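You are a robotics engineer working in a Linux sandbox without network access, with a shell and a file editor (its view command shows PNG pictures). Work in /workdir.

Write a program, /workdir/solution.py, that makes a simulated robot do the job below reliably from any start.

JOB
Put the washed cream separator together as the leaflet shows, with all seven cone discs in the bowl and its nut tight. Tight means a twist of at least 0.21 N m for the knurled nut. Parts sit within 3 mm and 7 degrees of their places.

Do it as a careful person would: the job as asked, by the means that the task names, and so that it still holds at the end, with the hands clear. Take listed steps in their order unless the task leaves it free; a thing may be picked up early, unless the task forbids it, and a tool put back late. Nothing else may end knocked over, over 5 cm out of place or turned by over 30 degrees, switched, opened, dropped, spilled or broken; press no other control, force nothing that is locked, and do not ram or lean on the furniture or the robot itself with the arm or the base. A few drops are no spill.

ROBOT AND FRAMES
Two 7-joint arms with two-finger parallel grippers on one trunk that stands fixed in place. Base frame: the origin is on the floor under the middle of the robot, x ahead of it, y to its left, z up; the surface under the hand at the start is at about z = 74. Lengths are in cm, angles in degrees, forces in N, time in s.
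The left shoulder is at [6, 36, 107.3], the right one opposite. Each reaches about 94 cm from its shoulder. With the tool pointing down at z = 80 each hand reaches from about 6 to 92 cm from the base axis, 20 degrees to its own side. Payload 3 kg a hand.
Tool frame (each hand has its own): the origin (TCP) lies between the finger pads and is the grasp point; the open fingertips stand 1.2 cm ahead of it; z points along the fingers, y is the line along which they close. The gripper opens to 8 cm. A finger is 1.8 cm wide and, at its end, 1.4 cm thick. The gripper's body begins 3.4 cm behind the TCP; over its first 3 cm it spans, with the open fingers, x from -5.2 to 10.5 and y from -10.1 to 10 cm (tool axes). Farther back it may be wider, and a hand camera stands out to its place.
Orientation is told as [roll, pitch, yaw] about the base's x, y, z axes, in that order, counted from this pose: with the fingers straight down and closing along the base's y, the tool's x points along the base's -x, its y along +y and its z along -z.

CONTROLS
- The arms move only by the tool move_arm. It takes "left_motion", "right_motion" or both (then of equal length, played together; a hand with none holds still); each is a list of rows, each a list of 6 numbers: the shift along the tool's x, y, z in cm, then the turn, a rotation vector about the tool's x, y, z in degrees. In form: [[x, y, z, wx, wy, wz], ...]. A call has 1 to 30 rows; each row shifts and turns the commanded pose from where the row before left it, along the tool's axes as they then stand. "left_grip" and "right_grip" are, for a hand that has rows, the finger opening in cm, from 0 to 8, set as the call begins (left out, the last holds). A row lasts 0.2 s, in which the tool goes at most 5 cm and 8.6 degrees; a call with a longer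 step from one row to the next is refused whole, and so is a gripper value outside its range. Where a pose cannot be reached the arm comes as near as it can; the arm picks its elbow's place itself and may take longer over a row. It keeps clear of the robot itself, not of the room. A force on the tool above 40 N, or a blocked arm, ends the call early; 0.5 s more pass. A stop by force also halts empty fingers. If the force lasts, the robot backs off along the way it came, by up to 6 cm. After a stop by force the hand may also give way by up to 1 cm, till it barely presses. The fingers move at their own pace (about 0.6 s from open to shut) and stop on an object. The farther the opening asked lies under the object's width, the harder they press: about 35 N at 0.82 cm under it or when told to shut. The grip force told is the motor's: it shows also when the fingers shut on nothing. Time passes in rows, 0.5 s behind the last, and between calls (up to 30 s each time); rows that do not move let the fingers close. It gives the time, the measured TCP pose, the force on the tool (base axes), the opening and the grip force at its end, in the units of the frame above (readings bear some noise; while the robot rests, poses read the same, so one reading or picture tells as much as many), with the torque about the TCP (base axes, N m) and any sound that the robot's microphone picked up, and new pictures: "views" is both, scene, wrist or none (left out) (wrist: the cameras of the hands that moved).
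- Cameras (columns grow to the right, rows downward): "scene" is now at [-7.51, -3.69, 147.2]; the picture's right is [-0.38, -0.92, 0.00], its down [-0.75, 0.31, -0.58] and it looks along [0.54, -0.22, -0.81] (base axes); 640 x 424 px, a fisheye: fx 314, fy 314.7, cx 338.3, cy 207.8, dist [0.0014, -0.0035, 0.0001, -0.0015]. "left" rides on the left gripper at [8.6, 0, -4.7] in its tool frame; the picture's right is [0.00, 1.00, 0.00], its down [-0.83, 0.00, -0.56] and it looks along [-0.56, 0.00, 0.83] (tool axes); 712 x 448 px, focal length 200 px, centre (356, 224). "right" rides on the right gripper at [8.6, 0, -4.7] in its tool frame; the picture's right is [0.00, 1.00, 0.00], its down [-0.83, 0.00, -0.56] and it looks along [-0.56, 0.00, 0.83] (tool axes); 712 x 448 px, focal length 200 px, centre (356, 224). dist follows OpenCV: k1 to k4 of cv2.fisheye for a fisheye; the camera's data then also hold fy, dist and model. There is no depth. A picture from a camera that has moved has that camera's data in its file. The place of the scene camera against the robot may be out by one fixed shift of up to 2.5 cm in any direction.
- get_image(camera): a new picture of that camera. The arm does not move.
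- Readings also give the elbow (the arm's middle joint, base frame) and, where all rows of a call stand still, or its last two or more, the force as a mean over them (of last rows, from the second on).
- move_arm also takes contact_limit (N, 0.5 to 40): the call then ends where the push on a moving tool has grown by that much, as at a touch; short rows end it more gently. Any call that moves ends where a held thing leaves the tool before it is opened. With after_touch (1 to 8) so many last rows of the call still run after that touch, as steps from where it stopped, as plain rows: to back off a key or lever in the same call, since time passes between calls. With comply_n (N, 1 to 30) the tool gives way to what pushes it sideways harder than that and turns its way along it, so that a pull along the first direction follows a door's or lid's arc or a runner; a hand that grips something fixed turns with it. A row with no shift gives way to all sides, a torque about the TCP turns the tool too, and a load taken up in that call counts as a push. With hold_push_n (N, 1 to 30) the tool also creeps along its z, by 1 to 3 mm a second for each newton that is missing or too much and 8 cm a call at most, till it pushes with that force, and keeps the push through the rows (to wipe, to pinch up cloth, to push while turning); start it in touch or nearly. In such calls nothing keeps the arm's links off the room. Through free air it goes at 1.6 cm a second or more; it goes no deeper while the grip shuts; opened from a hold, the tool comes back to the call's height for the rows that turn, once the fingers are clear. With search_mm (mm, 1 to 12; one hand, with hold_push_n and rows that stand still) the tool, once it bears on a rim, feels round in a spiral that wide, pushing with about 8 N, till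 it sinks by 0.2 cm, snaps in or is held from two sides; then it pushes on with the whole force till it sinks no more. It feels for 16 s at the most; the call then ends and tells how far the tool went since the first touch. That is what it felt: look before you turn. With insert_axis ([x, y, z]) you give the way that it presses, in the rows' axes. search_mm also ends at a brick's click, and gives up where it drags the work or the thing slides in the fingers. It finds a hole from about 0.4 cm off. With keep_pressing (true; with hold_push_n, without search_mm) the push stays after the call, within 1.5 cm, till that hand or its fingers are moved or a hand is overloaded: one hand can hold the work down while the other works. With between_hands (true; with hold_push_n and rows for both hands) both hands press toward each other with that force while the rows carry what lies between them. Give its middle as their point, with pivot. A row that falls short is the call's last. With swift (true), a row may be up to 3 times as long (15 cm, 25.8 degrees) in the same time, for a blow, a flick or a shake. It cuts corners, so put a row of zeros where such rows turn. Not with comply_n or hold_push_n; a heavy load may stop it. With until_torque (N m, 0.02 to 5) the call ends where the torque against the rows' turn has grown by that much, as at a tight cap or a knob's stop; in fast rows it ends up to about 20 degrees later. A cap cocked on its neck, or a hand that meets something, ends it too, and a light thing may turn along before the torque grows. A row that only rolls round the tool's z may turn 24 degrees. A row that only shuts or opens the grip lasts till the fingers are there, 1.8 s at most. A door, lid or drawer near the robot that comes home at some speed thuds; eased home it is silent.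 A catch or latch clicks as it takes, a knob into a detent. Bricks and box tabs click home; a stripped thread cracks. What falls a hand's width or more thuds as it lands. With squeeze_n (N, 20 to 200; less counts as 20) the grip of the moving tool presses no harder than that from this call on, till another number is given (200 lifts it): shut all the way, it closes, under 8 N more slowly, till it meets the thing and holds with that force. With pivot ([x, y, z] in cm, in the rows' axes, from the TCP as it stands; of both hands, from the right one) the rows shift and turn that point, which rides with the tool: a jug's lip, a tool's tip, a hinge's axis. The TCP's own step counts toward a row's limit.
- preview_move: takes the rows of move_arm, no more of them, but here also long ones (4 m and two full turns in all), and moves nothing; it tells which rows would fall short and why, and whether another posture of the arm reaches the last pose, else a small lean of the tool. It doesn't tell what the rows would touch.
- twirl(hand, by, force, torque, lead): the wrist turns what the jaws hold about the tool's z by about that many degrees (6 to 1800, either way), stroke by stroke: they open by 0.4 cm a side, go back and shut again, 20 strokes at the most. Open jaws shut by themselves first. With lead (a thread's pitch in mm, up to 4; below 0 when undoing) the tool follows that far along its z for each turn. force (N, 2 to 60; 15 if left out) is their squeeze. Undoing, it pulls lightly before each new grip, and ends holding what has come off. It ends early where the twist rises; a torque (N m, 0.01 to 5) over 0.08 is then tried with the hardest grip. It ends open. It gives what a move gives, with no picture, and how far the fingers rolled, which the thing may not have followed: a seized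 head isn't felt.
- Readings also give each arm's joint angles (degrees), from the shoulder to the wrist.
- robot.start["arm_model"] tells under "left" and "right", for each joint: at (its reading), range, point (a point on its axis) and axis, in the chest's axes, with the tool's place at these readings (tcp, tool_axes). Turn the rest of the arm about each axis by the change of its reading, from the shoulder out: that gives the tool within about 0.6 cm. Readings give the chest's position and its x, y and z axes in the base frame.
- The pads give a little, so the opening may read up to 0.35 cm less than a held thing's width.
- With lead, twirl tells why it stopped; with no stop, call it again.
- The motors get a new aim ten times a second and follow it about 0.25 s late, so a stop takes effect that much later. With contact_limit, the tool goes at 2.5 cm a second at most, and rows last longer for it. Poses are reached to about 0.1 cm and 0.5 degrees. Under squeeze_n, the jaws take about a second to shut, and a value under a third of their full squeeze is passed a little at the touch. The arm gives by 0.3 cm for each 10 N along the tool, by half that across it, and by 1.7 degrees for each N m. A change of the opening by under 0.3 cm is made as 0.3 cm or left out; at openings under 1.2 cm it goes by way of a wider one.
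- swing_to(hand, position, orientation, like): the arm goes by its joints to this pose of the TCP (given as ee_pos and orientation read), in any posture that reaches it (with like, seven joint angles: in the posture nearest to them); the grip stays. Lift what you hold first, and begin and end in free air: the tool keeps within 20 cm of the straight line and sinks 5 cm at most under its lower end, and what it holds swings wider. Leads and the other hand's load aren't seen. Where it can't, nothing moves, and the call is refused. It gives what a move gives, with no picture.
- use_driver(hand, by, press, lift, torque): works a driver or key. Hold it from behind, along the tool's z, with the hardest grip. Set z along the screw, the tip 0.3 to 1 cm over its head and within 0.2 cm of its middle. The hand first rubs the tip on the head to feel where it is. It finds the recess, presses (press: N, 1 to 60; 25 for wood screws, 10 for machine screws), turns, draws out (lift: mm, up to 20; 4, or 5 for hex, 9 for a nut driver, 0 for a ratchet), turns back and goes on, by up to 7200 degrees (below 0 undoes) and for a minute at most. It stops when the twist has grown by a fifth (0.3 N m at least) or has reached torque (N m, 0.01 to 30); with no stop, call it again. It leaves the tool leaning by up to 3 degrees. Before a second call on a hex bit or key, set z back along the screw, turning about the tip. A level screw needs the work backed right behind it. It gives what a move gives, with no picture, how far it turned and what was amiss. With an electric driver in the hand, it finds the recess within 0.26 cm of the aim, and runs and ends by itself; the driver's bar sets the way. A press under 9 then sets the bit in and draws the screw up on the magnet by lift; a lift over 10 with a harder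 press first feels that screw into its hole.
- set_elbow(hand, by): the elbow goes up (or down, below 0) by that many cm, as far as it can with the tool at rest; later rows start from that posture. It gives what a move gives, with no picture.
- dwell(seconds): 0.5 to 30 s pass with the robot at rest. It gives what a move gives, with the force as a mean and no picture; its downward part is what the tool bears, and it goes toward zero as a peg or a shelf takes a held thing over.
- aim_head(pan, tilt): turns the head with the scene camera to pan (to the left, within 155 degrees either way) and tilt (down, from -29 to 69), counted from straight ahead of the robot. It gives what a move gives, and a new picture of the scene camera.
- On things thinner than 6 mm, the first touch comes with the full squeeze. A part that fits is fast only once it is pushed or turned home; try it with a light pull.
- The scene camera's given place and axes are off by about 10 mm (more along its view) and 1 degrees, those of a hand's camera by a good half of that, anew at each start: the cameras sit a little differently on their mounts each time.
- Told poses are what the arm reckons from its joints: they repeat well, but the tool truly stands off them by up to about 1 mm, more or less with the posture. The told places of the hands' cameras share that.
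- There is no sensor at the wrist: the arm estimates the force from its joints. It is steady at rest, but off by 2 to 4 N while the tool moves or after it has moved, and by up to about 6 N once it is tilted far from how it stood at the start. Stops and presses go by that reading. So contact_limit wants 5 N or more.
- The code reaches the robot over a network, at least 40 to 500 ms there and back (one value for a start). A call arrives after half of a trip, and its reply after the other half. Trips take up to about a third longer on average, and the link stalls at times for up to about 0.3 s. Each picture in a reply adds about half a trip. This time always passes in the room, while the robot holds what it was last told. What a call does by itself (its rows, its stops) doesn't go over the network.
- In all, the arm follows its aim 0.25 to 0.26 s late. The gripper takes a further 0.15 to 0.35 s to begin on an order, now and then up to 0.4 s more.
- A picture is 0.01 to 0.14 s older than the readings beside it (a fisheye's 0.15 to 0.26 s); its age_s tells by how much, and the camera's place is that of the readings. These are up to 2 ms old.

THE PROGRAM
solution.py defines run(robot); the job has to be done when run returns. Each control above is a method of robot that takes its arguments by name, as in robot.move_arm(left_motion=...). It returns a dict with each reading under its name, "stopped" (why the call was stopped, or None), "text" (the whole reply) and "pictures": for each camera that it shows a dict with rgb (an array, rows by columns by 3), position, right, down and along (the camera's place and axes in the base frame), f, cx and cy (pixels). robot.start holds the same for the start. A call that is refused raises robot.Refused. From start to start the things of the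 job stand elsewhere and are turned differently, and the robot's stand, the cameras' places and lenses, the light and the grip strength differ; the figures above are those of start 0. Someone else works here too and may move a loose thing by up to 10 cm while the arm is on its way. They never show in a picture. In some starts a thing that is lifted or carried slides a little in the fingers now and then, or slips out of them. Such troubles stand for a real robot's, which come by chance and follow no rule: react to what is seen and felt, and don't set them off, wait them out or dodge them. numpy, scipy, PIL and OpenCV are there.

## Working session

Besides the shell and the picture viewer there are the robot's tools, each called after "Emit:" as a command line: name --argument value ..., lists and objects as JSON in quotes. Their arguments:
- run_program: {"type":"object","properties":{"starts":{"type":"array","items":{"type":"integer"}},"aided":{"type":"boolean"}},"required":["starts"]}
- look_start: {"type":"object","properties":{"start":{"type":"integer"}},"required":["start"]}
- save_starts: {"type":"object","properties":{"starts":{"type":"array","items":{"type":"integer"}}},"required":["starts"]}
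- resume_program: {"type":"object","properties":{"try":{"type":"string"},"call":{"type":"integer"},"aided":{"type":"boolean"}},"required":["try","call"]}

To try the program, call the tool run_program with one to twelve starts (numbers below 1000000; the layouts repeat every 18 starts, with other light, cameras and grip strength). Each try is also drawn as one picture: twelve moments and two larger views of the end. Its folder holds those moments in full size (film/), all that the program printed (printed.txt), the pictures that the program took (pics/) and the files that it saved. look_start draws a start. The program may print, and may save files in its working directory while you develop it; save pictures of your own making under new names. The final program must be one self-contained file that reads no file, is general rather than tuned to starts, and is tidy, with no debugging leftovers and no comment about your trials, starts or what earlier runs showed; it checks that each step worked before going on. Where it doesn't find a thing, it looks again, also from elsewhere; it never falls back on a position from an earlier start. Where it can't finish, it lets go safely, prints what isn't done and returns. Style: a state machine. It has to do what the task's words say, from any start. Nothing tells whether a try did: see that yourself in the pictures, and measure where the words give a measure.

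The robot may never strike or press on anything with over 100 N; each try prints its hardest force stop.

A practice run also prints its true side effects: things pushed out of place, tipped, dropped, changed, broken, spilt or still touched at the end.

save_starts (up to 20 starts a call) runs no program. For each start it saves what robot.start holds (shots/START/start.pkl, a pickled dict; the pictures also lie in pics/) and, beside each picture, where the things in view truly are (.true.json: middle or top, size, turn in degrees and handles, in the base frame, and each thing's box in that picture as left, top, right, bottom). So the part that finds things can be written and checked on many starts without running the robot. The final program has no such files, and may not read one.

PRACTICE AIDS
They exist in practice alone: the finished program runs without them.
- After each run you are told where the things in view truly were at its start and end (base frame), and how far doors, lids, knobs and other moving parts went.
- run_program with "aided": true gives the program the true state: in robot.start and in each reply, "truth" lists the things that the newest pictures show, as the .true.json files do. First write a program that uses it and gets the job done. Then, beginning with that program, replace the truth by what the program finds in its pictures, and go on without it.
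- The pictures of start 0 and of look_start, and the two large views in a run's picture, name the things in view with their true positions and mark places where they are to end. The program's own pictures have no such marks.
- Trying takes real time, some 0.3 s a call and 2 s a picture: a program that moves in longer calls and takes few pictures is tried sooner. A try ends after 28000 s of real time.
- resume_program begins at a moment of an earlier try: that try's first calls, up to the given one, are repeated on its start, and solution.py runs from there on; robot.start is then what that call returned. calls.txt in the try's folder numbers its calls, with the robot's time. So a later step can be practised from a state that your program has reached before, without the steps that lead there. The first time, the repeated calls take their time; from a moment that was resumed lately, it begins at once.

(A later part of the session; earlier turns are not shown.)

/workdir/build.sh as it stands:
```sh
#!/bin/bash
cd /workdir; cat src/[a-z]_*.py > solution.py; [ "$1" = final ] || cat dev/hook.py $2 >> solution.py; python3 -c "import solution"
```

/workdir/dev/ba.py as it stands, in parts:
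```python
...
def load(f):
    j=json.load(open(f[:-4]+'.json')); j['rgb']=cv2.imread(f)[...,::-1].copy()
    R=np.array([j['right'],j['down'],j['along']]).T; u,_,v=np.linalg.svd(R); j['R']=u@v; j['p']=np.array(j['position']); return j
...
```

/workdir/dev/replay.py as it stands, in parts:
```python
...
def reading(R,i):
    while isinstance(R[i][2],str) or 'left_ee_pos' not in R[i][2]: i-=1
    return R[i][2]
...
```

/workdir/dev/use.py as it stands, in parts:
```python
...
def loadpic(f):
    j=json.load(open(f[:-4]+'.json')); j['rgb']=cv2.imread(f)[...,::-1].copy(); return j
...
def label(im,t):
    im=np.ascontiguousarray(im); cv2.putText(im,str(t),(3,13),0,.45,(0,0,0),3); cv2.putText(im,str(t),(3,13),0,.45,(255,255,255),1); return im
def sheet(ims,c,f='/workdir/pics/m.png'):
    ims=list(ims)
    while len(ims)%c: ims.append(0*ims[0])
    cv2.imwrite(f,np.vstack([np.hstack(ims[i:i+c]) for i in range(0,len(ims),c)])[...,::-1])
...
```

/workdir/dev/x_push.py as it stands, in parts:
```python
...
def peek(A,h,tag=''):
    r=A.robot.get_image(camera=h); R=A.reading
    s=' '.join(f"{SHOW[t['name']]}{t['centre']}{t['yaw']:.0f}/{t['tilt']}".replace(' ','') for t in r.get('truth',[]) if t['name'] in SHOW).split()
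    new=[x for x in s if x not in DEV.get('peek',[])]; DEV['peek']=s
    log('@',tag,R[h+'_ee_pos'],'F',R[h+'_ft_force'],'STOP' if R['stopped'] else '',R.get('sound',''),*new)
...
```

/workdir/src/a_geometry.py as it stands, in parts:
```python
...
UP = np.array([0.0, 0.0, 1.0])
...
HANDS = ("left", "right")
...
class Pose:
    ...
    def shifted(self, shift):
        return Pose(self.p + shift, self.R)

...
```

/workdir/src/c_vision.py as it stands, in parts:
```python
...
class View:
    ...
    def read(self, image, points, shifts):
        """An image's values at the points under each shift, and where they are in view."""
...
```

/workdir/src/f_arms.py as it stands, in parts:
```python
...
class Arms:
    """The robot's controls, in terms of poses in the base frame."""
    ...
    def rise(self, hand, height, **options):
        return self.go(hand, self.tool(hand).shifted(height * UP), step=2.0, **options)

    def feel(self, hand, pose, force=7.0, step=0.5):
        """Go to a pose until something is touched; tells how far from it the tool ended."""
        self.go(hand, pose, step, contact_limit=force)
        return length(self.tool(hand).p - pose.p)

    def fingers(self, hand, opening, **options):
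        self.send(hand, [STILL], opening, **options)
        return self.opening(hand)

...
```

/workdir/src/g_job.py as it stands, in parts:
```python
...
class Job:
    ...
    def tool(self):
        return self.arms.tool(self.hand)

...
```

Emit:
run_program --starts '[125,15,11,123,131,126,112,113,114,115,116,117]' --aided true

```text
start 125: the program ran to its end; ended at 345 s after 188 calls; force stops 0; side effects: none; picture: runs/042_start125/film.png
truly, at the start (base frame, cm): bowl base middle [73.8, 15.2, 78.6], turned 95.0 degrees; rubber ring middle [64.0, 15.7, 76.1], turned -90.0 degrees; cone disc middle [55.2, 33.8, 77.0], turned -92.0 degrees; cone disc middle [55.0, 26.6, 77.0], turned -92.0 degrees; cone disc middle [54.8, 19.5, 77.0], turned -92.0 degrees; cone disc middle [54.6, 12.3, 77.0], turned -92.0 degrees; cone disc middle [47.6, 34.1, 77.0], turned -92.0 degrees; cone disc middle [47.4, 26.9, 77.0], turned -92.0 degrees; cone disc middle [47.2, 19.7, 77.0], turned -92.0 degrees; necked disc middle [47.0, 12.5, 77.4], turned -92.0 degrees; bowl hood middle [83.3, 19.6, 77.0], turned 56.0 degrees; milk spout middle [68.2, -19.0, 76.8], turned -135.0 degrees; cream spout middle [45.4, -19.6, 76.2], turned 27.0 degrees; float chamber middle [44.3, -39.9, 75.7], turned -129.0 degrees; float middle [44.9, 2.3, 74.8], turned -100.0 degrees; milk vat middle [66.8, -49.5, 77.1], turned 65.0 degrees
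truly, at the end (base frame, cm): rubber ring middle [64.0, 15.7, 76.1], turned -90.0 degrees; cone disc middle [55.2, 33.8, 77.0], turned -92.0 degrees; cone disc middle [55.0, 26.6, 77.0], turned -92.0 degrees; cone disc middle [54.8, 19.5, 77.0], turned -92.0 degrees; cone disc middle [54.6, 12.3, 77.0], turned -92.0 degrees; cone disc middle [47.6, 34.1, 77.0], turned -92.0 degrees; cone disc middle [47.4, 26.9, 77.0], turned -92.0 degrees; cone disc middle [47.2, 19.7, 77.0], turned -92.0 degrees; necked disc middle [47.0, 12.5, 77.4], turned -92.0 degrees; bowl hood middle [83.3, 19.6, 77.0], turned 56.0 degrees; milk spout middle [54.3, -5.3, 82.7], turned 135.0 degrees; cream spout middle [54.2, -8.7, 87.1], turned -135.0 degrees; float chamber middle [56.0, -6.9, 90.3], turned -125.0 degrees; milk vat middle [55.9, -7.0, 94.4], turned 99.0 degrees; vat stopper middle [56.0, -7.0, 96.0], turned -113.0 degrees; knurled nut middle [73.9, -4.5, 74.6], turned -110.0 degrees
The separator is put together, but its nut was not felt tight.
MB 281 real 725 cpu 62

start 15: the program ran to its end; ended at 289 s after 170 calls; force stops 0; side effects: none; picture: runs/042_start15/film.png
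truly, at the start (base frame, cm): bowl base middle [66.3, -2.8, 78.6], turned 75.0 degrees; rubber ring middle [58.9, 7.4, 76.1], turned -90.0 degrees; cone disc middle [41.5, 23.2, 77.0], turned -70.0 degrees; cone disc middle [43.9, 16.5, 77.0], turned -70.0 degrees; cone disc middle [46.4, 9.7, 77.0], turned -70.0 degrees; cone disc middle [48.8, 2.9, 77.0], turned -70.0 degrees; cone disc middle [34.3, 20.7, 77.0], turned -70.0 degrees; cone disc middle [36.8, 13.9, 77.0], turned -70.0 degrees; cone disc middle [39.2, 7.1, 77.0], turned -70.0 degrees; necked disc middle [41.6, 0.3, 77.4], turned -70.0 degrees; bowl hood middle [76.5, 21.4, 77.0], turned 67.0 degrees; milk spout middle [55.6, -40.8, 76.8], turned -165.0 degrees; cream spout middle [39.1, -37.6, 76.2], turned -86.0 degrees; float chamber middle [40.4, -62.3, 75.7], turned 76.0 degrees; float middle [35.4, -9.0, 74.8], turned 130.0 degrees; milk vat middle [64.1, -61.8, 77.1], turned -22.0 degrees
truly, at the end (base frame, cm): bowl base middle [51.0, -17.0, 84.6], turned 88.0 degrees; rubber ring middle [58.9, 7.4, 76.1], turned -90.0 degrees; cone disc middle [41.5, 23.2, 77.0], turned -70.0 degrees; cone disc middle [43.9, 16.5, 77.0], turned -70.0 degrees; cone disc middle [46.4, 9.7, 77.0], turned -70.0 degrees; cone disc middle [48.8, 2.9, 77.0], turned -70.0 degrees; cone disc middle [34.3, 20.7, 77.0], turned -70.0 degrees; cone disc middle [36.8, 13.9, 77.0], turned -70.0 degrees; cone disc middle [39.2, 7.1, 77.0], turned -70.0 degrees; necked disc middle [41.6, 0.3, 77.4], turned -70.0 degrees; bowl hood middle [76.5, 21.4, 77.0], turned 67.0 degrees; milk spout middle [49.3, -15.2, 82.7], turned 135.0 degrees; cream spout middle [49.2, -18.7, 87.1], turned -135.0 degrees; float chamber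 middle [50.9, -17.0, 90.3], turned 164.0 degrees; milk vat middle [50.8, -17.1, 94.4], turned 29.0 degrees; vat stopper middle [50.9, -17.0, 96.0], turned -112.0 degrees
The separator is put together, but its nut was not felt tight.
MB 289 real 624 cpu 48

start 11: the program ran to its end; ended at 365 s after 193 calls; force stops 0; side effects: none; picture: runs/042_start11/film.png
truly, at the start (base frame, cm): bowl base middle [74.5, 10.5, 78.7], turned -148.0 degrees; rubber ring middle [74.7, 23.8, 76.1], turned -95.0 degrees; cone disc middle [61.7, 41.9, 77.0], turned -98.0 degrees; cone disc middle [60.7, 34.7, 77.0], turned -98.0 degrees; cone disc middle [59.8, 27.6, 77.0], turned -98.0 degrees; cone disc middle [58.8, 20.5, 77.0], turned -98.0 degrees; cone disc middle [54.2, 42.9, 77.0], turned -98.0 degrees; cone disc middle [53.2, 35.8, 77.0], turned -98.0 degrees; cone disc middle [52.2, 28.6, 77.0], turned -98.0 degrees; necked disc middle [51.2, 21.5, 77.4], turned -98.0 degrees; bowl hood middle [82.5, 41.9, 77.0], turned 151.0 degrees; milk spout middle [83.4, -5.0, 76.8], turned 85.0 degrees; cream spout middle [62.7, -19.2, 76.2], turned -144.0 degrees; float chamber middle [52.7, -44.0, 75.7], turned 124.0 degrees; float middle [53.8, 1.8, 74.8], turned 15.0 degrees; milk vat middle [74.7, -45.2, 77.1], turned -168.0 degrees
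truly, at the end (base frame, cm): rubber ring middle [74.7, 23.8, 76.1], turned -95.0 degrees; cone disc middle [61.7, 41.9, 77.0], turned -98.0 degrees; cone disc middle [60.7, 34.7, 77.0], turned -98.0 degrees; cone disc middle [59.8, 27.6, 77.0], turned -98.0 degrees; cone disc middle [58.8, 20.5, 77.0], turned -98.0 degrees; cone disc middle [54.2, 42.9, 77.0], turned -98.0 degrees; cone disc middle [53.2, 35.8, 77.0], turned -98.0 degrees; cone disc middle [52.2, 28.6, 77.0], turned -98.0 degrees; necked disc middle [51.2, 21.5, 77.4], turned -98.0 degrees; bowl hood middle [82.5, 41.9, 77.0], turned 151.0 degrees; milk spout middle [64.3, 4.8, 82.7], turned 135.0 degrees; cream spout middle [64.3, 1.3, 87.1], turned -135.0 degrees; float chamber middle [66.0, 3.0, 90.3], turned 109.0 degrees; milk vat middle [66.0, 3.0, 94.4], turned -116.0 degrees; vat stopper middle [66.1, 2.9, 96.0], turned -117.0 degrees; knurled nut middle [52.4, 13.5, 74.6], turned 28.0 degrees
The separator is put together, but its nut was not felt tight.
MB 285 real 720 cpu 50

start 123: the program ran to its end; ended at 364 s after 236 calls; force stops 0; side effects: none; picture: runs/042_start123/film.png
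truly, at the start (base frame, cm): bowl base middle [66.3, -2.8, 78.6], turned 75.0 degrees; rubber ring middle [58.9, 7.4, 76.1], turned -90.0 degrees; cone disc middle [41.5, 23.2, 77.0], turned -70.0 degrees; cone disc middle [43.9, 16.5, 77.0], turned -70.0 degrees; cone disc middle [46.4, 9.7, 77.0], turned -70.0 degrees; cone disc middle [48.8, 2.9, 77.0], turned -70.0 degrees; cone disc middle [34.3, 20.7, 77.0], turned -70.0 degrees; cone disc middle [36.8, 13.9, 77.0], turned -70.0 degrees; cone disc middle [39.2, 7.1, 77.0], turned -70.0 degrees; necked disc middle [41.6, 0.3, 77.4], turned -70.0 degrees; bowl hood middle [76.5, 21.4, 77.0], turned 67.0 degrees; milk spout middle [55.6, -40.8, 76.8], turned -165.0 degrees; cream spout middle [39.1, -37.6, 76.2], turned -86.0 degrees; float chamber middle [40.4, -62.3, 75.7], turned 76.0 degrees; float middle [35.4, -9.0, 74.8], turned 130.0 degrees; milk vat middle [64.1, -61.8, 77.1], turned -22.0 degrees
truly, at the end (base frame, cm): bowl base middle [51.0, -17.0, 84.6], turned 88.0 degrees; rubber ring middle [58.9, 7.4, 76.1], turned -90.0 degrees; cone disc middle [41.5, 23.2, 77.0], turned -70.0 degrees; cone disc middle [43.9, 16.5, 77.0], turned -70.0 degrees; cone disc middle [46.4, 9.7, 77.0], turned -70.0 degrees; cone disc middle [48.8, 2.9, 77.0], turned -70.0 degrees; cone disc middle [34.3, 20.7, 77.0], turned -70.0 degrees; cone disc middle [36.8, 13.9, 77.0], turned -70.0 degrees; cone disc middle [39.2, 7.1, 77.0], turned -70.0 degrees; necked disc middle [41.6, 0.3, 77.4], turned -70.0 degrees; bowl hood middle [76.5, 21.4, 77.0], turned 67.0 degrees; milk spout middle [49.2, -15.1, 82.7], turned 135.0 degrees; cream spout middle [49.2, -18.7, 87.1], turned -134.0 degrees; float chamber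 middle [51.0, -17.0, 90.3], turned 107.0 degrees; milk vat middle [50.9, -17.0, 94.4], turned 30.0 degrees; vat stopper middle [50.9, -17.0, 96.0], turned -113.0 degrees
The separator is put together, but its nut was not felt tight.
MB 281 real 753 cpu 52 lower>put_down#78 put_down>carry#79

start 131: the program ran to its end; ended at 323 s after 172 calls; force stops 0; side effects: none; picture: runs/042_start131/film.png
truly, at the start (base frame, cm): bowl base middle [83.5, 7.4, 78.6], turned -4.0 degrees; rubber ring middle [74.2, 21.7, 76.1], turned -89.0 degrees; cone disc middle [61.6, 33.2, 77.0], turned -87.0 degrees; cone disc middle [62.0, 26.1, 77.0], turned -87.0 degrees; cone disc middle [62.4, 18.9, 77.0], turned -87.0 degrees; cone disc middle [62.8, 11.7, 77.0], turned -87.0 degrees; cone disc middle [54.0, 32.8, 77.0], turned -87.0 degrees; cone disc middle [54.4, 25.6, 77.0], turned -87.0 degrees; cone disc middle [54.8, 18.4, 77.0], turned -87.0 degrees; necked disc middle [55.2, 11.3, 77.4], turned -87.0 degrees; bowl hood middle [83.0, 41.9, 77.0], turned -72.0 degrees; milk spout middle [77.5, -13.3, 76.8], turned -107.0 degrees; cream spout middle [59.2, -26.1, 76.2], turned 81.0 degrees; float chamber middle [55.9, -42.9, 75.7], turned 74.0 degrees; float middle [47.8, -25.7, 74.8], turned 161.0 degrees; milk vat middle [75.0, -34.8, 77.1], turned -3.0 degrees
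truly, at the end (base frame, cm): rubber ring middle [74.1, 21.7, 76.1], turned -89.0 degrees; cone disc middle [61.6, 33.2, 77.0], turned -87.0 degrees; cone disc middle [62.0, 26.1, 77.0], turned -87.0 degrees; cone disc middle [62.4, 18.9, 77.0], turned -87.0 degrees; cone disc middle [62.8, 11.7, 77.0], turned -87.0 degrees; cone disc middle [54.0, 32.8, 77.0], turned -87.0 degrees; cone disc middle [54.4, 25.6, 77.0], turned -87.0 degrees; cone disc middle [54.8, 18.4, 77.0], turned -87.0 degrees; necked disc middle [55.2, 11.3, 77.4], turned -87.0 degrees; bowl hood middle [83.0, 41.9, 77.0], turned -72.0 degrees; milk spout middle [64.2, -0.2, 82.7], turned 135.0 degrees; cream spout middle [64.2, -3.7, 87.1], turned -135.0 degrees; float chamber middle [65.9, -2.0, 90.3], turned 33.0 degrees; milk vat middle [65.9, -2.0, 94.4], turned 26.0 degrees; vat stopper middle [65.9, -2.0, 96.0], turned -111.0 degrees; knurled nut middle [52.5, -12.5, 74.6], turned -95.0 degrees
The separator is put together, but its nut was not felt tight.
MB 281 real 721 cpu 50

start 126: the program ran to its end; ended at 427 s after 210 calls; force stops 0; side effects: none; picture: runs/042_start126/film.png
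truly, at the start (base frame, cm): bowl base middle [80.5, -8.8, 78.6], turned 111.0 degrees; rubber ring middle [77.5, 14.2, 76.1], turned -61.0 degrees; cone disc middle [64.1, 23.9, 77.0], turned -108.0 degrees; cone disc middle [61.8, 17.0, 77.0], turned -108.0 degrees; cone disc middle [59.5, 10.2, 77.0], turned -108.0 degrees; cone disc middle [57.3, 3.4, 77.0], turned -108.0 degrees; cone disc middle [56.8, 26.3, 77.0], turned -108.0 degrees; cone disc middle [54.6, 19.4, 77.0], turned -108.0 degrees; cone disc middle [52.3, 12.6, 77.0], turned -108.0 degrees; necked disc middle [50.1, 5.7, 77.4], turned -108.0 degrees; bowl hood middle [59.2, 36.0, 77.0], turned 12.0 degrees; milk spout middle [76.2, -28.6, 76.8], turned -152.0 degrees; cream spout middle [57.3, -28.6, 76.2], turned -104.0 degrees; float chamber middle [62.6, -48.4, 75.7], turned 15.0 degrees; float middle [44.6, -14.8, 74.8], turned -1.0 degrees; milk vat middle [83.7, -47.9, 77.1], turned -72.0 degrees
truly, at the end (base frame, cm): rubber ring middle [77.4, 14.3, 76.1], turned -61.0 degrees; cone disc middle [64.1, 23.9, 77.0], turned -108.0 degrees; cone disc middle [61.8, 17.0, 77.0], turned -108.0 degrees; cone disc middle [59.5, 10.2, 77.0], turned -108.0 degrees; cone disc middle [57.3, 3.4, 77.0], turned -108.0 degrees; cone disc middle [56.8, 26.3, 77.0], turned -108.0 degrees; cone disc middle [54.6, 19.4, 77.0], turned -108.0 degrees; cone disc middle [52.3, 12.6, 77.0], turned -108.0 degrees; necked disc middle [50.1, 5.7, 77.4], turned -108.0 degrees; bowl hood middle [59.2, 36.0, 77.0], turned 12.0 degrees; milk spout middle [64.2, -5.3, 82.7], turned 135.0 degrees; cream spout middle [64.2, -8.8, 87.1], turned -135.0 degrees; float chamber middle [65.9, -7.0, 90.3], turned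 -2.0 degrees; milk vat middle [65.8, -6.9, 94.4], turned -71.0 degrees; vat stopper middle [65.9, -7.0, 96.0], turned -68.0 degrees; knurled nut middle [54.4, -6.8, 74.6], turned -153.0 degrees
The separator is put together, but its nut was not felt tight.
MB 289 real 789 cpu 52 carry>lost#138 lost>find#140 judge>choose#158

start 112: the program ran to its end; ended at 305 s after 172 calls; force stops 0; side effects: none; picture: runs/042_start112/film.png
truly, at the start (base frame, cm): bowl base middle [89.2, 16.4, 78.6], turned 88.0 degrees; rubber ring middle [78.7, 11.3, 76.1], turned -93.0 degrees; cone disc middle [63.3, 27.2, 77.0], turned -86.0 degrees; cone disc middle [63.8, 20.0, 77.0], turned -86.0 degrees; cone disc middle [64.3, 12.8, 77.0], turned -86.0 degrees; cone disc middle [64.8, 5.7, 77.0], turned -86.0 degrees; cone disc middle [55.7, 26.7, 77.0], turned -86.0 degrees; cone disc middle [56.2, 19.5, 77.0], turned -86.0 degrees; cone disc middle [56.7, 12.3, 77.0], turned -86.0 degrees; necked disc middle [57.2, 5.2, 77.4], turned -86.0 degrees; bowl hood middle [81.7, 30.7, 77.0], turned 152.0 degrees; milk spout middle [75.4, -25.4, 76.8], turned -92.0 degrees; cream spout middle [59.9, -33.1, 76.2], turned -71.0 degrees; float chamber middle [62.2, -60.7, 75.7], turned -135.0 degrees; float middle [78.0, -12.8, 74.8], turned 82.0 degrees; milk vat middle [83.7, -48.0, 77.1], turned 178.0 degrees
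truly, at the end (base frame, cm): rubber ring middle [78.7, 11.3, 76.1], turned -93.0 degrees; cone disc middle [63.3, 27.2, 77.0], turned -86.0 degrees; cone disc middle [63.8, 20.0, 77.0], turned -86.0 degrees; cone disc middle [64.3, 12.8, 77.0], turned -86.0 degrees; cone disc middle [64.8, 5.7, 77.0], turned -86.0 degrees; cone disc middle [55.7, 26.7, 77.0], turned -86.0 degrees; cone disc middle [56.2, 19.5, 77.0], turned -86.0 degrees; cone disc middle [56.7, 12.3, 77.0], turned -86.0 degrees; necked disc middle [57.2, 5.2, 77.4], turned -86.0 degrees; bowl hood middle [81.7, 30.7, 77.0], turned 152.0 degrees; milk spout middle [64.3, -10.2, 82.7], turned 135.0 degrees; cream spout middle [64.3, -13.7, 87.1], turned -135.0 degrees; float chamber middle [66.1, -12.0, 90.3], turned -129.0 degrees; milk vat middle [66.1, -12.1, 94.4], turned -100.0 degrees; vat stopper middle [66.1, -12.1, 96.0], turned -115.0 degrees; knurled nut middle [51.4, -10.1, 74.6], turned -179.0 degrees
The separator is put together, but its nut was not felt tight.
MB 281 real 677 cpu 49

start 113: the program ran to its end; ended at 306 s after 174 calls; force stops 0; side effects: none; picture: runs/042_start113/film.png
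truly, at the start (base frame, cm): bowl base middle [83.5, 7.4, 78.6], turned -4.0 degrees; rubber ring middle [74.2, 21.7, 76.1], turned -89.0 degrees; cone disc middle [61.6, 33.2, 77.0], turned -87.0 degrees; cone disc middle [62.0, 26.1, 77.0], turned -87.0 degrees; cone disc middle [62.4, 18.9, 77.0], turned -87.0 degrees; cone disc middle [62.8, 11.7, 77.0], turned -87.0 degrees; cone disc middle [54.0, 32.8, 77.0], turned -87.0 degrees; cone disc middle [54.4, 25.6, 77.0], turned -87.0 degrees; cone disc middle [54.8, 18.4, 77.0], turned -87.0 degrees; necked disc middle [55.2, 11.3, 77.4], turned -87.0 degrees; bowl hood middle [83.0, 41.9, 77.0], turned -72.0 degrees; milk spout middle [77.5, -13.3, 76.8], turned -107.0 degrees; cream spout middle [59.2, -26.1, 76.2], turned 81.0 degrees; float chamber middle [55.9, -42.9, 75.7], turned 74.0 degrees; float middle [47.8, -25.7, 74.8], turned 161.0 degrees; milk vat middle [75.0, -34.8, 77.1], turned -3.0 degrees
truly, at the end (base frame, cm): rubber ring middle [74.2, 21.7, 76.1], turned -89.0 degrees; cone disc middle [61.6, 33.2, 77.0], turned -87.0 degrees; cone disc middle [62.0, 26.1, 77.0], turned -87.0 degrees; cone disc middle [62.4, 18.9, 77.0], turned -87.0 degrees; cone disc middle [62.8, 11.7, 77.0], turned -87.0 degrees; cone disc middle [54.0, 32.8, 77.0], turned -87.0 degrees; cone disc middle [54.4, 25.6, 77.0], turned -87.0 degrees; cone disc middle [54.8, 18.4, 77.0], turned -87.0 degrees; necked disc middle [55.2, 11.3, 77.4], turned -87.0 degrees; bowl hood middle [83.0, 41.9, 77.0], turned -72.0 degrees; milk spout middle [64.3, -0.3, 82.7], turned 135.0 degrees; cream spout middle [64.3, -4.0, 87.1], turned -135.0 degrees; float chamber middle [66.1, -2.1, 90.3], turned 36.0 degrees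; milk vat middle [66.1, -2.1, 94.4], turned 26.0 degrees; vat stopper middle [66.1, -2.1, 96.0], turned -111.0 degrees; knurled nut middle [52.5, -12.5, 74.6], turned -95.0 degrees
The separator is put together, but its nut was not felt tight.
MB 281 real 619 cpu 51

start 114: the program ran to its end; ended at 349 s after 200 calls; force stops 0; side effects: none; picture: runs/042_start114/film.png
truly, at the start (base frame, cm): bowl base middle [87.8, 4.2, 78.6], turned -47.0 degrees; rubber ring middle [81.1, 28.7, 76.1], turned -91.0 degrees; cone disc middle [66.3, 37.5, 77.0], turned -80.0 degrees; cone disc middle [67.5, 30.5, 77.0], turned -80.0 degrees; cone disc middle [68.8, 23.4, 77.0], turned -80.0 degrees; cone disc middle [70.1, 16.3, 77.0], turned -80.0 degrees; cone disc middle [58.8, 36.2, 77.0], turned -80.0 degrees; cone disc middle [60.1, 29.1, 77.0], turned -80.0 degrees; cone disc middle [61.3, 22.0, 77.0], turned -80.0 degrees; necked disc middle [62.6, 14.9, 77.4], turned -80.0 degrees; bowl hood middle [90.9, 52.9, 77.0], turned 61.0 degrees; milk spout middle [77.8, -13.6, 76.8], turned -142.0 degrees; cream spout middle [59.4, -4.0, 76.2], turned 91.0 degrees; float chamber middle [64.6, -41.0, 75.7], turned -178.0 degrees; float middle [59.5, -22.2, 74.8], turned -152.0 degrees; milk vat middle [84.2, -36.0, 77.1], turned 100.0 degrees
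truly, at the end (base frame, cm): rubber ring middle [81.1, 28.7, 76.1], turned -91.0 degrees; cone disc middle [66.3, 37.5, 77.0], turned -80.0 degrees; cone disc middle [67.5, 30.5, 77.0], turned -80.0 degrees; cone disc middle [68.8, 23.4, 77.0], turned -80.0 degrees; cone disc middle [70.1, 16.3, 77.0], turned -80.0 degrees; cone disc middle [58.8, 36.2, 77.0], turned -80.0 degrees; cone disc middle [60.1, 29.1, 77.0], turned -80.0 degrees; cone disc middle [61.3, 22.0, 77.0], turned -80.0 degrees; necked disc middle [62.6, 14.9, 77.4], turned -80.0 degrees; bowl hood middle [90.9, 52.9, 77.0], turned 61.0 degrees; milk spout middle [69.3, 4.7, 82.7], turned 135.0 degrees; cream spout middle [69.4, 1.3, 87.1], turned -135.0 degrees; float chamber middle [71.1, 3.0, 90.3], turned 115.0 degrees; milk vat middle [71.2, 3.0, 94.4], turned 138.0 degrees; vat stopper middle [71.2, 3.0, 96.0], turned -120.0 degrees; knurled nut middle [53.5, 7.4, 74.6], turned 100.0 degrees
The separator is put together, but its nut was not felt tight.
MB 285 real 724 cpu 48

start 115: the program ran to its end; ended at 346 s after 180 calls; force stops 0; side effects: none; picture: runs/042_start115/film.png
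truly, at the start (base frame, cm): bowl base middle [80.1, -9.1, 78.6], turned -82.0 degrees; rubber ring middle [76.3, 20.0, 76.1], turned -96.0 degrees; cone disc middle [65.1, 30.8, 77.0], turned -92.0 degrees; cone disc middle [64.8, 23.6, 77.0], turned -92.0 degrees; cone disc middle [64.5, 16.4, 77.0], turned -92.0 degrees; cone disc middle [64.2, 9.2, 77.0], turned -92.0 degrees; cone disc middle [57.5, 31.1, 77.0], turned -92.0 degrees; cone disc middle [57.2, 23.9, 77.0], turned -92.0 degrees; cone disc middle [56.9, 16.7, 77.0], turned -92.0 degrees; necked disc middle [56.6, 9.5, 77.4], turned -92.0 degrees; bowl hood middle [73.1, 42.2, 77.0], turned -158.0 degrees; milk spout middle [75.9, -22.3, 76.8], turned 168.0 degrees; cream spout middle [52.5, -20.6, 76.2], turned -156.0 degrees; float chamber middle [56.6, -50.8, 75.7], turned 160.0 degrees; float middle [52.2, -7.1, 74.8], turned -9.0 degrees; milk vat middle [77.1, -43.8, 77.1], turned -86.0 degrees
truly, at the end (base frame, cm): rubber ring middle [76.3, 20.0, 76.1], turned -95.0 degrees; cone disc middle [65.1, 30.8, 77.0], turned -92.0 degrees; cone disc middle [64.8, 23.6, 77.0], turned -92.0 degrees; cone disc middle [64.5, 16.4, 77.0], turned -92.0 degrees; cone disc middle [64.2, 9.2, 77.0], turned -92.0 degrees; cone disc middle [57.5, 31.1, 77.0], turned -92.0 degrees; cone disc middle [57.2, 23.9, 77.0], turned -92.0 degrees; cone disc middle [56.9, 16.7, 77.0], turned -92.0 degrees; necked disc middle [56.6, 9.5, 77.4], turned -92.0 degrees; bowl hood middle [73.1, 42.2, 77.0], turned -158.0 degrees; milk spout middle [64.3, -5.2, 82.7], turned 135.0 degrees; cream spout middle [64.4, -8.8, 87.1], turned -135.0 degrees; float chamber middle [66.1, -6.9, 90.3], turned 135.0 degrees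; milk vat middle [66.1, -6.9, 94.4], turned -51.0 degrees; vat stopper middle [66.2, -7.0, 96.0], turned -115.0 degrees; knurled nut middle [48.2, 7.4, 74.6], turned -121.0 degrees
The separator is put together, but its nut was not felt tight.
MB 288 real 725 cpu 50

start 116: the program ran to its end; ended at 304 s after 166 calls; force stops 0; side effects: none; picture: runs/042_start116/film.png
truly, at the start (base frame, cm): bowl base middle [89.7, 26.2, 78.6], turned 70.0 degrees; rubber ring middle [77.3, 22.7, 76.1], turned -106.0 degrees; cone disc middle [62.3, 36.6, 77.0], turned -92.0 degrees; cone disc middle [62.1, 29.4, 77.0], turned -92.0 degrees; cone disc middle [61.8, 22.2, 77.0], turned -92.0 degrees; cone disc middle [61.6, 15.0, 77.0], turned -92.0 degrees; cone disc middle [54.8, 36.9, 77.0], turned -92.0 degrees; cone disc middle [54.5, 29.7, 77.0], turned -92.0 degrees; cone disc middle [54.2, 22.5, 77.0], turned -92.0 degrees; necked disc middle [54.0, 15.3, 77.4], turned -92.0 degrees; bowl hood middle [87.5, 1.6, 77.0], turned -84.0 degrees; milk spout middle [75.9, -16.6, 76.8], turned 95.0 degrees; cream spout middle [58.4, -16.5, 76.2], turned -76.0 degrees; float chamber middle [61.1, -38.5, 75.7], turned -9.0 degrees; float middle [61.0, -2.4, 74.8], turned -133.0 degrees; milk vat middle [93.9, -36.2, 77.1], turned 162.0 degrees
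truly, at the end (base frame, cm): rubber ring middle [77.3, 22.7, 76.1], turned -106.0 degrees; cone disc middle [62.3, 36.6, 77.0], turned -92.0 degrees; cone disc middle [62.1, 29.4, 77.0], turned -92.0 degrees; cone disc middle [61.8, 22.2, 77.0], turned -92.0 degrees; cone disc middle [61.6, 15.0, 77.0], turned -92.0 degrees; cone disc middle [54.8, 36.9, 77.0], turned -92.0 degrees; cone disc middle [54.5, 29.7, 77.0], turned -92.0 degrees; cone disc middle [54.2, 22.5, 77.0], turned -92.0 degrees; necked disc middle [54.0, 15.3, 77.4], turned -92.0 degrees; bowl hood middle [87.5, 1.6, 77.0], turned -84.0 degrees; milk spout middle [69.2, -0.2, 82.7], turned 135.0 degrees; cream spout middle [69.4, -3.7, 87.1], turned -135.0 degrees; float chamber middle [71.3, -1.9, 90.3], turned -61.0 degrees; milk vat middle [71.3, -1.8, 94.4], turned 129.0 degrees; vat stopper middle [71.3, -1.9, 96.0], turned -128.0 degrees; knurled nut middle [53.9, 2.5, 74.6], turned 38.0 degrees
The separator is put together, but its nut was not felt tight.
MB 281 real 686 cpu 50

start 117: the program ran to its end; ended at 343 s after 184 calls; force stops 0; side effects: none; picture: runs/042_start117/film.png
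truly, at the start (base frame, cm): bowl base middle [81.3, -21.2, 78.6], turned -37.0 degrees; rubber ring middle [80.3, -1.8, 76.1], turned -55.0 degrees; cone disc middle [56.2, 23.3, 77.0], turned -79.0 degrees; cone disc middle [57.6, 16.2, 77.0], turned -79.0 degrees; cone disc middle [58.9, 9.1, 77.0], turned -79.0 degrees; cone disc middle [60.3, 2.1, 77.0], turned -79.0 degrees; cone disc middle [48.7, 21.8, 77.0], turned -79.0 degrees; cone disc middle [50.1, 14.7, 77.0], turned -79.0 degrees; cone disc middle [51.5, 7.7, 77.0], turned -79.0 degrees; necked disc middle [52.8, 0.6, 77.4], turned -79.0 degrees; bowl hood middle [83.1, 22.2, 77.0], turned 96.0 degrees; milk spout middle [69.4, -36.1, 76.8], turned 91.0 degrees; cream spout middle [52.8, -34.5, 76.2], turned -48.0 degrees; float chamber middle [61.8, -58.8, 75.7], turned -145.0 degrees; float middle [57.2, -13.8, 74.8], turned 5.0 degrees; milk vat middle [85.7, -45.7, 77.1], turned -16.0 degrees
truly, at the end (base frame, cm): rubber ring middle [80.3, -1.8, 76.1], turned -55.0 degrees; cone disc middle [56.2, 23.3, 77.0], turned -79.0 degrees; cone disc middle [57.6, 16.2, 77.0], turned -79.0 degrees; cone disc middle [58.9, 9.1, 77.0], turned -79.0 degrees; cone disc middle [60.3, 2.1, 77.0], turned -79.0 degrees; cone disc middle [48.7, 21.8, 77.0], turned -79.0 degrees; cone disc middle [50.1, 14.7, 77.0], turned -79.0 degrees; cone disc middle [51.5, 7.7, 77.0], turned -79.0 degrees; necked disc middle [52.8, 0.6, 77.4], turned -79.0 degrees; bowl hood middle [83.1, 22.2, 77.0], turned 96.0 degrees; milk spout middle [64.3, -15.2, 82.7], turned 135.0 degrees; cream spout middle [64.3, -18.7, 87.1], turned -134.0 degrees; float chamber middle [66.1, -17.0, 90.3], turned -149.0 degrees; float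 middle [66.0, -17.1, 90.5], turned -78.0 degrees; milk vat middle [66.0, -17.0, 94.4], turned -67.0 degrees; vat stopper middle [66.0, -17.0, 96.0], turned 5.0 degrees
The separator is put together, but its nut was not felt tight.
MB 281 real 720 cpu 58
```

```bash
cd /workdir && for n in 125 15 11 123 131 126 112 113 114 115 116 117; do echo "== $n"; grep '^@' runs/042_start$n/log.txt | awk '/ 31 /{p=1} p' | cut -c3-230 | head -4; done
```

```text
== 125
#175 lower 31 [55.93, -7.08, 99.14] F [0.3, 0.5, 24.0]  
#178 release  [55.92, -7.08, 99.13] F [1.1, 0.2, -0.2]  
#180 release  [55.82, -7.08, 103.9] F [0.2, -0.5, -1.9]  
#185 inspect  [53.94, -7.75, 105.27] F [1.5, 1.3, -0.1]  
== 15
#157 lower 31 [51.12, -16.89, 99.18] F [0.8, 0.8, 3.6] STOP  FLOAT[51.0,-17.0,90.5]129/0 vat[50.9,-17.0,94.4]29/0
#160 release  [51.02, -16.98, 99.19] F [2.3, -0.2, -0.2]   cham[50.9,-17.0,90.3]164/0 FLOAT[50.9,-17.1,90.5]129/0 vat[50.8,-17.1,94.4]29/0
#162 release  [51.03, -16.91, 105.19] F [1.1, 0.6, -1.8]  
#167 inspect  [49.04, -16.35, 105.27] F [-0.8, 3.0, -1.9]  
== 11
#184 lower 31 [65.94, 2.92, 99.15] F [-3.3, 4.5, 24.7]  
#187 release  [65.99, 2.94, 99.14] F [0.3, 1.1, -0.1]  
#189 release  [65.89, 2.92, 103.87] F [0.5, 2.0, -1.2]  
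== 123
#227 lower 31 [50.95, -16.94, 99.17] F [2.1, -1.9, 1.6] STOP  cham[51.1,-16.9,90.3]107/0
#230 release  [50.84, -17.02, 99.18] F [1.2, -0.1, 2.1]   cham[51.0,-17.0,90.3]107/0 FLOAT[50.9,-17.0,90.5]129/0 vat[50.9,-17.0,94.4]30/0
#232 release  [50.85, -16.99, 105.15] F [0.4, -0.2, -0.8]  
== 131
#157 lower 31 [65.74, -1.95, 99.21] F [-1.8, 4.5, 23.0]  
#160 lower  [65.78, -1.97, 99.21] F [-4.3, 3.9, 23.0]   milk[64.2,-0.2,82.8]135/0 cham[65.9,-2.0,90.3]33/0
#162 release  [65.87, -2.02, 99.22] F [-0.3, 0.4, 0.6]   milk[64.2,-0.2,82.7]135/0 vat[65.9,-2.0,94.4]26/0
#164 release  [65.85, -1.9, 103.98] F [0.5, -0.6, -2.1]  
== 126
#197 lower 31 [65.97, -7.14, 99.03] F [-0.6, -0.4, 4.1] STOP 
#200 release  [65.97, -7.04, 99.02] F [-0.1, -1.6, 0.7]   cham[65.9,-7.0,90.3]-2/0 vat[65.8,-6.9,94.4]-71/0
#202 release  [66.0, -7.12, 104.98] F [-0.2, 0.7, 0.1]  
#207 inspect  [63.8, -7.29, 105.34] F [-0.9, -0.1, 0.7]  
== 112
#163 lower 31 [66.0, -12.06, 99.11] F [-1.9, 3.1, 19.4]   milk[64.3,-10.2,82.8]135/0 cham[66.1,-12.0,90.3]-129/0
#166 release  [66.06, -12.1, 99.07] F [1.2, -0.4, -0.8]   milk[64.3,-10.2,82.7]135/0 vat[66.1,-12.1,94.4]-100/0
#168 release  [66.05, -11.99, 103.73] F [0.4, 0.5, 0.1]  
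== 113
#165 lower 31 [66.02, -2.14, 99.17] F [-2.6, 3.8, 25.1]  
#168 release  [66.12, -2.11, 99.15] F [-0.7, 1.3, 1.1]   milk[64.3,-0.3,82.7]135/0 cham[66.1,-2.1,90.3]36/0 FLOAT[66.1,-2.1,90.5]139/0 vat[66.1,-2.1,94.4]26/0
#170 release  [66.04, -2.13, 103.56] F [0.1, -1.0, -0.7]  
== 114
#189 lower 31 [71.22, 2.88, 99.19] F [-4.9, 4.8, 25.3]   milk[69.3,4.7,82.8]135/0 FLOAT[71.1,3.1,90.5]104/0
#192 lower  [71.2, 2.89, 99.19] F [-0.5, 1.5, 24.5]   milk[69.3,4.7,82.7]135/0
#194 release  [71.24, 2.93, 99.18] F [-0.6, 0.3, 1.9]   vat[71.2,3.0,94.4]138/0
#196 release  [71.24, 2.87, 103.79] F [0.7, -0.8, -0.6]  
== 115
#167 lower 31 [66.08, -7.1, 99.2] F [-1.8, 3.5, 21.1]   milk[64.3,-5.2,82.8]135/0
#170 release  [66.2, -7.14, 99.2] F [1.7, 0.7, -1.2]   milk[64.3,-5.2,82.7]135/0 vat[66.1,-6.9,94.4]-51/0
#172 release  [66.2, -6.97, 103.92] F [-0.5, -0.4, -2.5]  
#177 inspect  [63.92, -7.13, 105.28] F [-0.3, 0.5, -3.0]  
== 116
#151 lower 31 [71.41, -1.95, 99.17] F [-4.5, 3.8, 21.2]   milk[69.2,-0.2,82.8]135/0
#154 lower  [71.37, -1.96, 99.16] F [1.6, 2.5, 20.7]   milk[69.2,-0.2,82.7]135/0
#156 release  [71.38, -1.94, 99.15] F [0.9, 0.8, 0.5]  
#158 release  [71.3, -1.99, 103.79] F [0.6, 0.2, -3.4]  
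== 117
#171 lower 31 [65.98, -17.09, 99.12] F [-1.2, 0.0, 27.2]   cham[66.0,-16.9,90.3]-148/0
#174 release  [65.99, -17.11, 99.12] F [1.5, -0.4, 1.6]   cham[66.1,-17.0,90.3]-149/0
#176 release  [65.9, -17.12, 103.95] F [0.0, 2.0, 0.5]  
#181 inspect  [64.09, -16.32, 105.35] F [2.1, 1.9, -0.5]  
```

```bash
cd /workdir && cat > dev/x_p1.py <<'E'
def experiment(A,h):
    A.feel(h,A.tool(h).shifted(-2.4*UP),31,step=.1); peek(A,h,'push'); print(A.reading['t'],A.reading[h+'_orientation'],A.reading['stopped'])
    A.fingers(h,3.2); peek(A,h,'open'); A.rise(h,6); peek(A,h,'risen')
E
./build.sh dev "dev/x_push.py dev/x_p1.py"
```

```text
(no output)
```

Emit:
resume_program --try "040_start125" --call 328 --aided true

```text
start 125: the program ran to its end; ended at 777 s after 8 calls; force stops 0; side effects: none; picture: runs/043_start125/film.png
truly, at the start (base frame, cm): bowl base middle [73.8, 15.2, 78.6], turned 95.0 degrees; rubber ring middle [64.0, 15.7, 76.1], turned -90.0 degrees; cone disc middle [55.2, 33.8, 77.0], turned -92.0 degrees; cone disc middle [55.0, 26.6, 77.0], turned -92.0 degrees; cone disc middle [54.8, 19.5, 77.0], turned -92.0 degrees; cone disc middle [54.6, 12.3, 77.0], turned -92.0 degrees; cone disc middle [47.6, 34.1, 77.0], turned -92.0 degrees; cone disc middle [47.4, 26.9, 77.0], turned -92.0 degrees; cone disc middle [47.2, 19.7, 77.0], turned -92.0 degrees; necked disc middle [47.0, 12.5, 77.4], turned -92.0 degrees; bowl hood middle [83.3, 19.6, 77.0], turned 56.0 degrees; milk spout middle [68.2, -19.0, 76.8], turned -135.0 degrees; cream spout middle [45.4, -19.6, 76.2], turned 27.0 degrees; float chamber middle [44.3, -39.9, 75.7], turned -129.0 degrees; float middle [44.9, 2.3, 74.8], turned -100.0 degrees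; milk vat middle [66.8, -49.5, 77.1], turned 65.0 degrees
truly, at the end (base frame, cm): milk spout middle [54.2, -5.3, 82.7], turned 135.0 degrees; cream spout middle [54.1, -8.9, 87.1], turned -135.0 degrees; float chamber middle [56.0, -7.1, 90.3], turned -125.0 degrees; milk vat middle [55.9, -7.0, 94.4], turned 98.0 degrees; vat stopper middle [56.0, -7.1, 96.0], turned -114.0 degrees; small draining board middle [64.1, 14.6, 75.3], turned -90.0 degrees; separator leaflet middle [91.1, -9.1, 87.3], turned -95.0 degrees; draining board middle [51.1, 23.2, 76.2], turned -92.0 degrees
@ start [55.88, -7.08, 100.37] F [1.4, 1.6, 0.5]   milk[54.2,-5.3,82.7]135/0 cream[54.1,-8.9,87.1]-135/0 cham[56.0,-7.1,90.3]-125/0 FLOAT[56.0,-7.1,90.5]-168/0 vat[55.9,-7.0,94.4]98/0
@ push [55.98, -7.16, 99.15] F [1.1, 1.8, 25.6]  
772.4 [-0.1, -0.2, -37.8] None
@ open [55.99, -7.14, 99.14] F [1.4, 1.7, 0.4]  
@ risen [55.8, -7.13, 103.87] F [1.7, 1.4, -0.1]
```

```bash
cd /workdir && cat > dev/x_p1.py <<'E'
def run(robot):
    r=robot.start
    print({k:v for k,v in r.items() if k.startswith('left') and 'joint' not in k and 'elbow' not in k},r['stopped'],r['text'][-200:])
    A=Arms(robot,None); A.reading=robot.dwell(seconds=0.5); h=min(HANDS,key=lambda h:A.tool(h).p[2]); DEV['echo']=1
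    peek(A,h,'start')
E
./build.sh dev "dev/x_push.py dev/x_p1.py"; cat > /tmp/v.py <<'E'
exec(open('/workdir/dev/use.py').read())
d='/workdir/runs/040_start125/pics/'
F=[d+f'{n}_left.png' for n in (369,371,375)]
sheet([label(cv2.resize(loadpic(f)['rgb'][::-1,::-1][60:360,186:526],None,fx=1.5,fy=1.5,interpolation=cv2.INTER_CUBIC),os.path.basename(f)) for f in F],3)
for f in F: print(loadpic(f)['position'])
E
python3 /tmp/v.py; python3 -c "
import json,glob
for f in sorted(glob.glob('/workdir/runs/043_start125/pics/*left.json')): print(f,json.load(open(f))['position'])"
```

```text
[49.18, -1.77, 105.19]
[49.27, -1.82, 103.96]
[49.03, -1.66, 108.73]
/workdir/runs/043_start125/pics/370_left.json [49.18, -1.76, 105.19]
/workdir/runs/043_start125/pics/372_left.json [49.18, -1.76, 105.19]
/workdir/runs/043_start125/pics/374_left.json [49.28, -1.79, 103.91]
/workdir/runs/043_start125/pics/376_left.json [49.29, -1.77, 103.91]
/workdir/runs/043_start125/pics/378_left.json [49.18, -1.82, 108.71]
```

View /workdir/pics/m.png

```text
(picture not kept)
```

Emit:
resume_program --try "040_start125" --call 331 --aided true

```text
start 125: the program ran to its end; ended at 775 s after 2 calls; force stops 0; side effects: separator tap is still touched; picture: runs/044_start125/film.png
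truly, at the start (base frame, cm): bowl base middle [73.8, 15.2, 78.6], turned 95.0 degrees; rubber ring middle [64.0, 15.7, 76.1], turned -90.0 degrees; cone disc middle [55.2, 33.8, 77.0], turned -92.0 degrees; cone disc middle [55.0, 26.6, 77.0], turned -92.0 degrees; cone disc middle [54.8, 19.5, 77.0], turned -92.0 degrees; cone disc middle [54.6, 12.3, 77.0], turned -92.0 degrees; cone disc middle [47.6, 34.1, 77.0], turned -92.0 degrees; cone disc middle [47.4, 26.9, 77.0], turned -92.0 degrees; cone disc middle [47.2, 19.7, 77.0], turned -92.0 degrees; necked disc middle [47.0, 12.5, 77.4], turned -92.0 degrees; bowl hood middle [83.3, 19.6, 77.0], turned 56.0 degrees; milk spout middle [68.2, -19.0, 76.8], turned -135.0 degrees; cream spout middle [45.4, -19.6, 76.2], turned 27.0 degrees; float chamber middle [44.3, -39.9, 75.7], turned -129.0 degrees; float middle [44.9, 2.3, 74.8], turned -100.0 degrees; milk vat middle [66.8, -49.5, 77.1], turned 65.0 degrees
truly, at the end (base frame, cm): milk spout middle [54.3, -5.3, 82.7], turned 135.0 degrees; cream spout middle [54.5, -8.9, 87.1], turned -134.0 degrees; float chamber middle [56.2, -7.1, 90.3], turned -124.0 degrees; milk vat middle [56.1, -7.2, 94.4], turned 98.0 degrees; vat stopper middle [56.1, -7.1, 96.0], turned -114.0 degrees; small draining board middle [64.1, 14.6, 75.3], turned -90.0 degrees; separator leaflet middle [91.1, -9.1, 87.3], turned -95.0 degrees; draining board middle [51.1, 23.2, 76.2], turned -92.0 degrees
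{'left_ee_pos': [55.94, -7.09, 99.15], 'left_orientation': [-0.1, -0.2, -37.8], 'left_ft_force': [4.4, -1.6, 25.2], 'left_wrist_torque': [-0.37, 0.26, -0.08], 'left_gripper_width': 1.67, 'left_gripper_force': 26.0} None eft joints allow a turn about the tool's z of: [200.0, -150.0]
chest position: [-0.03, -0.01, 107.28]
chest axes: [[1.0, 0.0, 0.0004], [0.0, 1.0, 0.0], [-0.0004, 0.0, 1.0]]
head pan, tilt: [3.4, 52.0]
@ start [55.93, -7.08, 99.15] F [4.2, -1.3, 25.0]   milk[54.3,-5.3,82.7]135/0 cream[54.5,-8.9,87.1]-134/0 cham[56.2,-7.1,90.3]-124/0 vat[56.1,-7.2,94.4]98/0 stop[56.1,-7.1,96.0]-114/2
```

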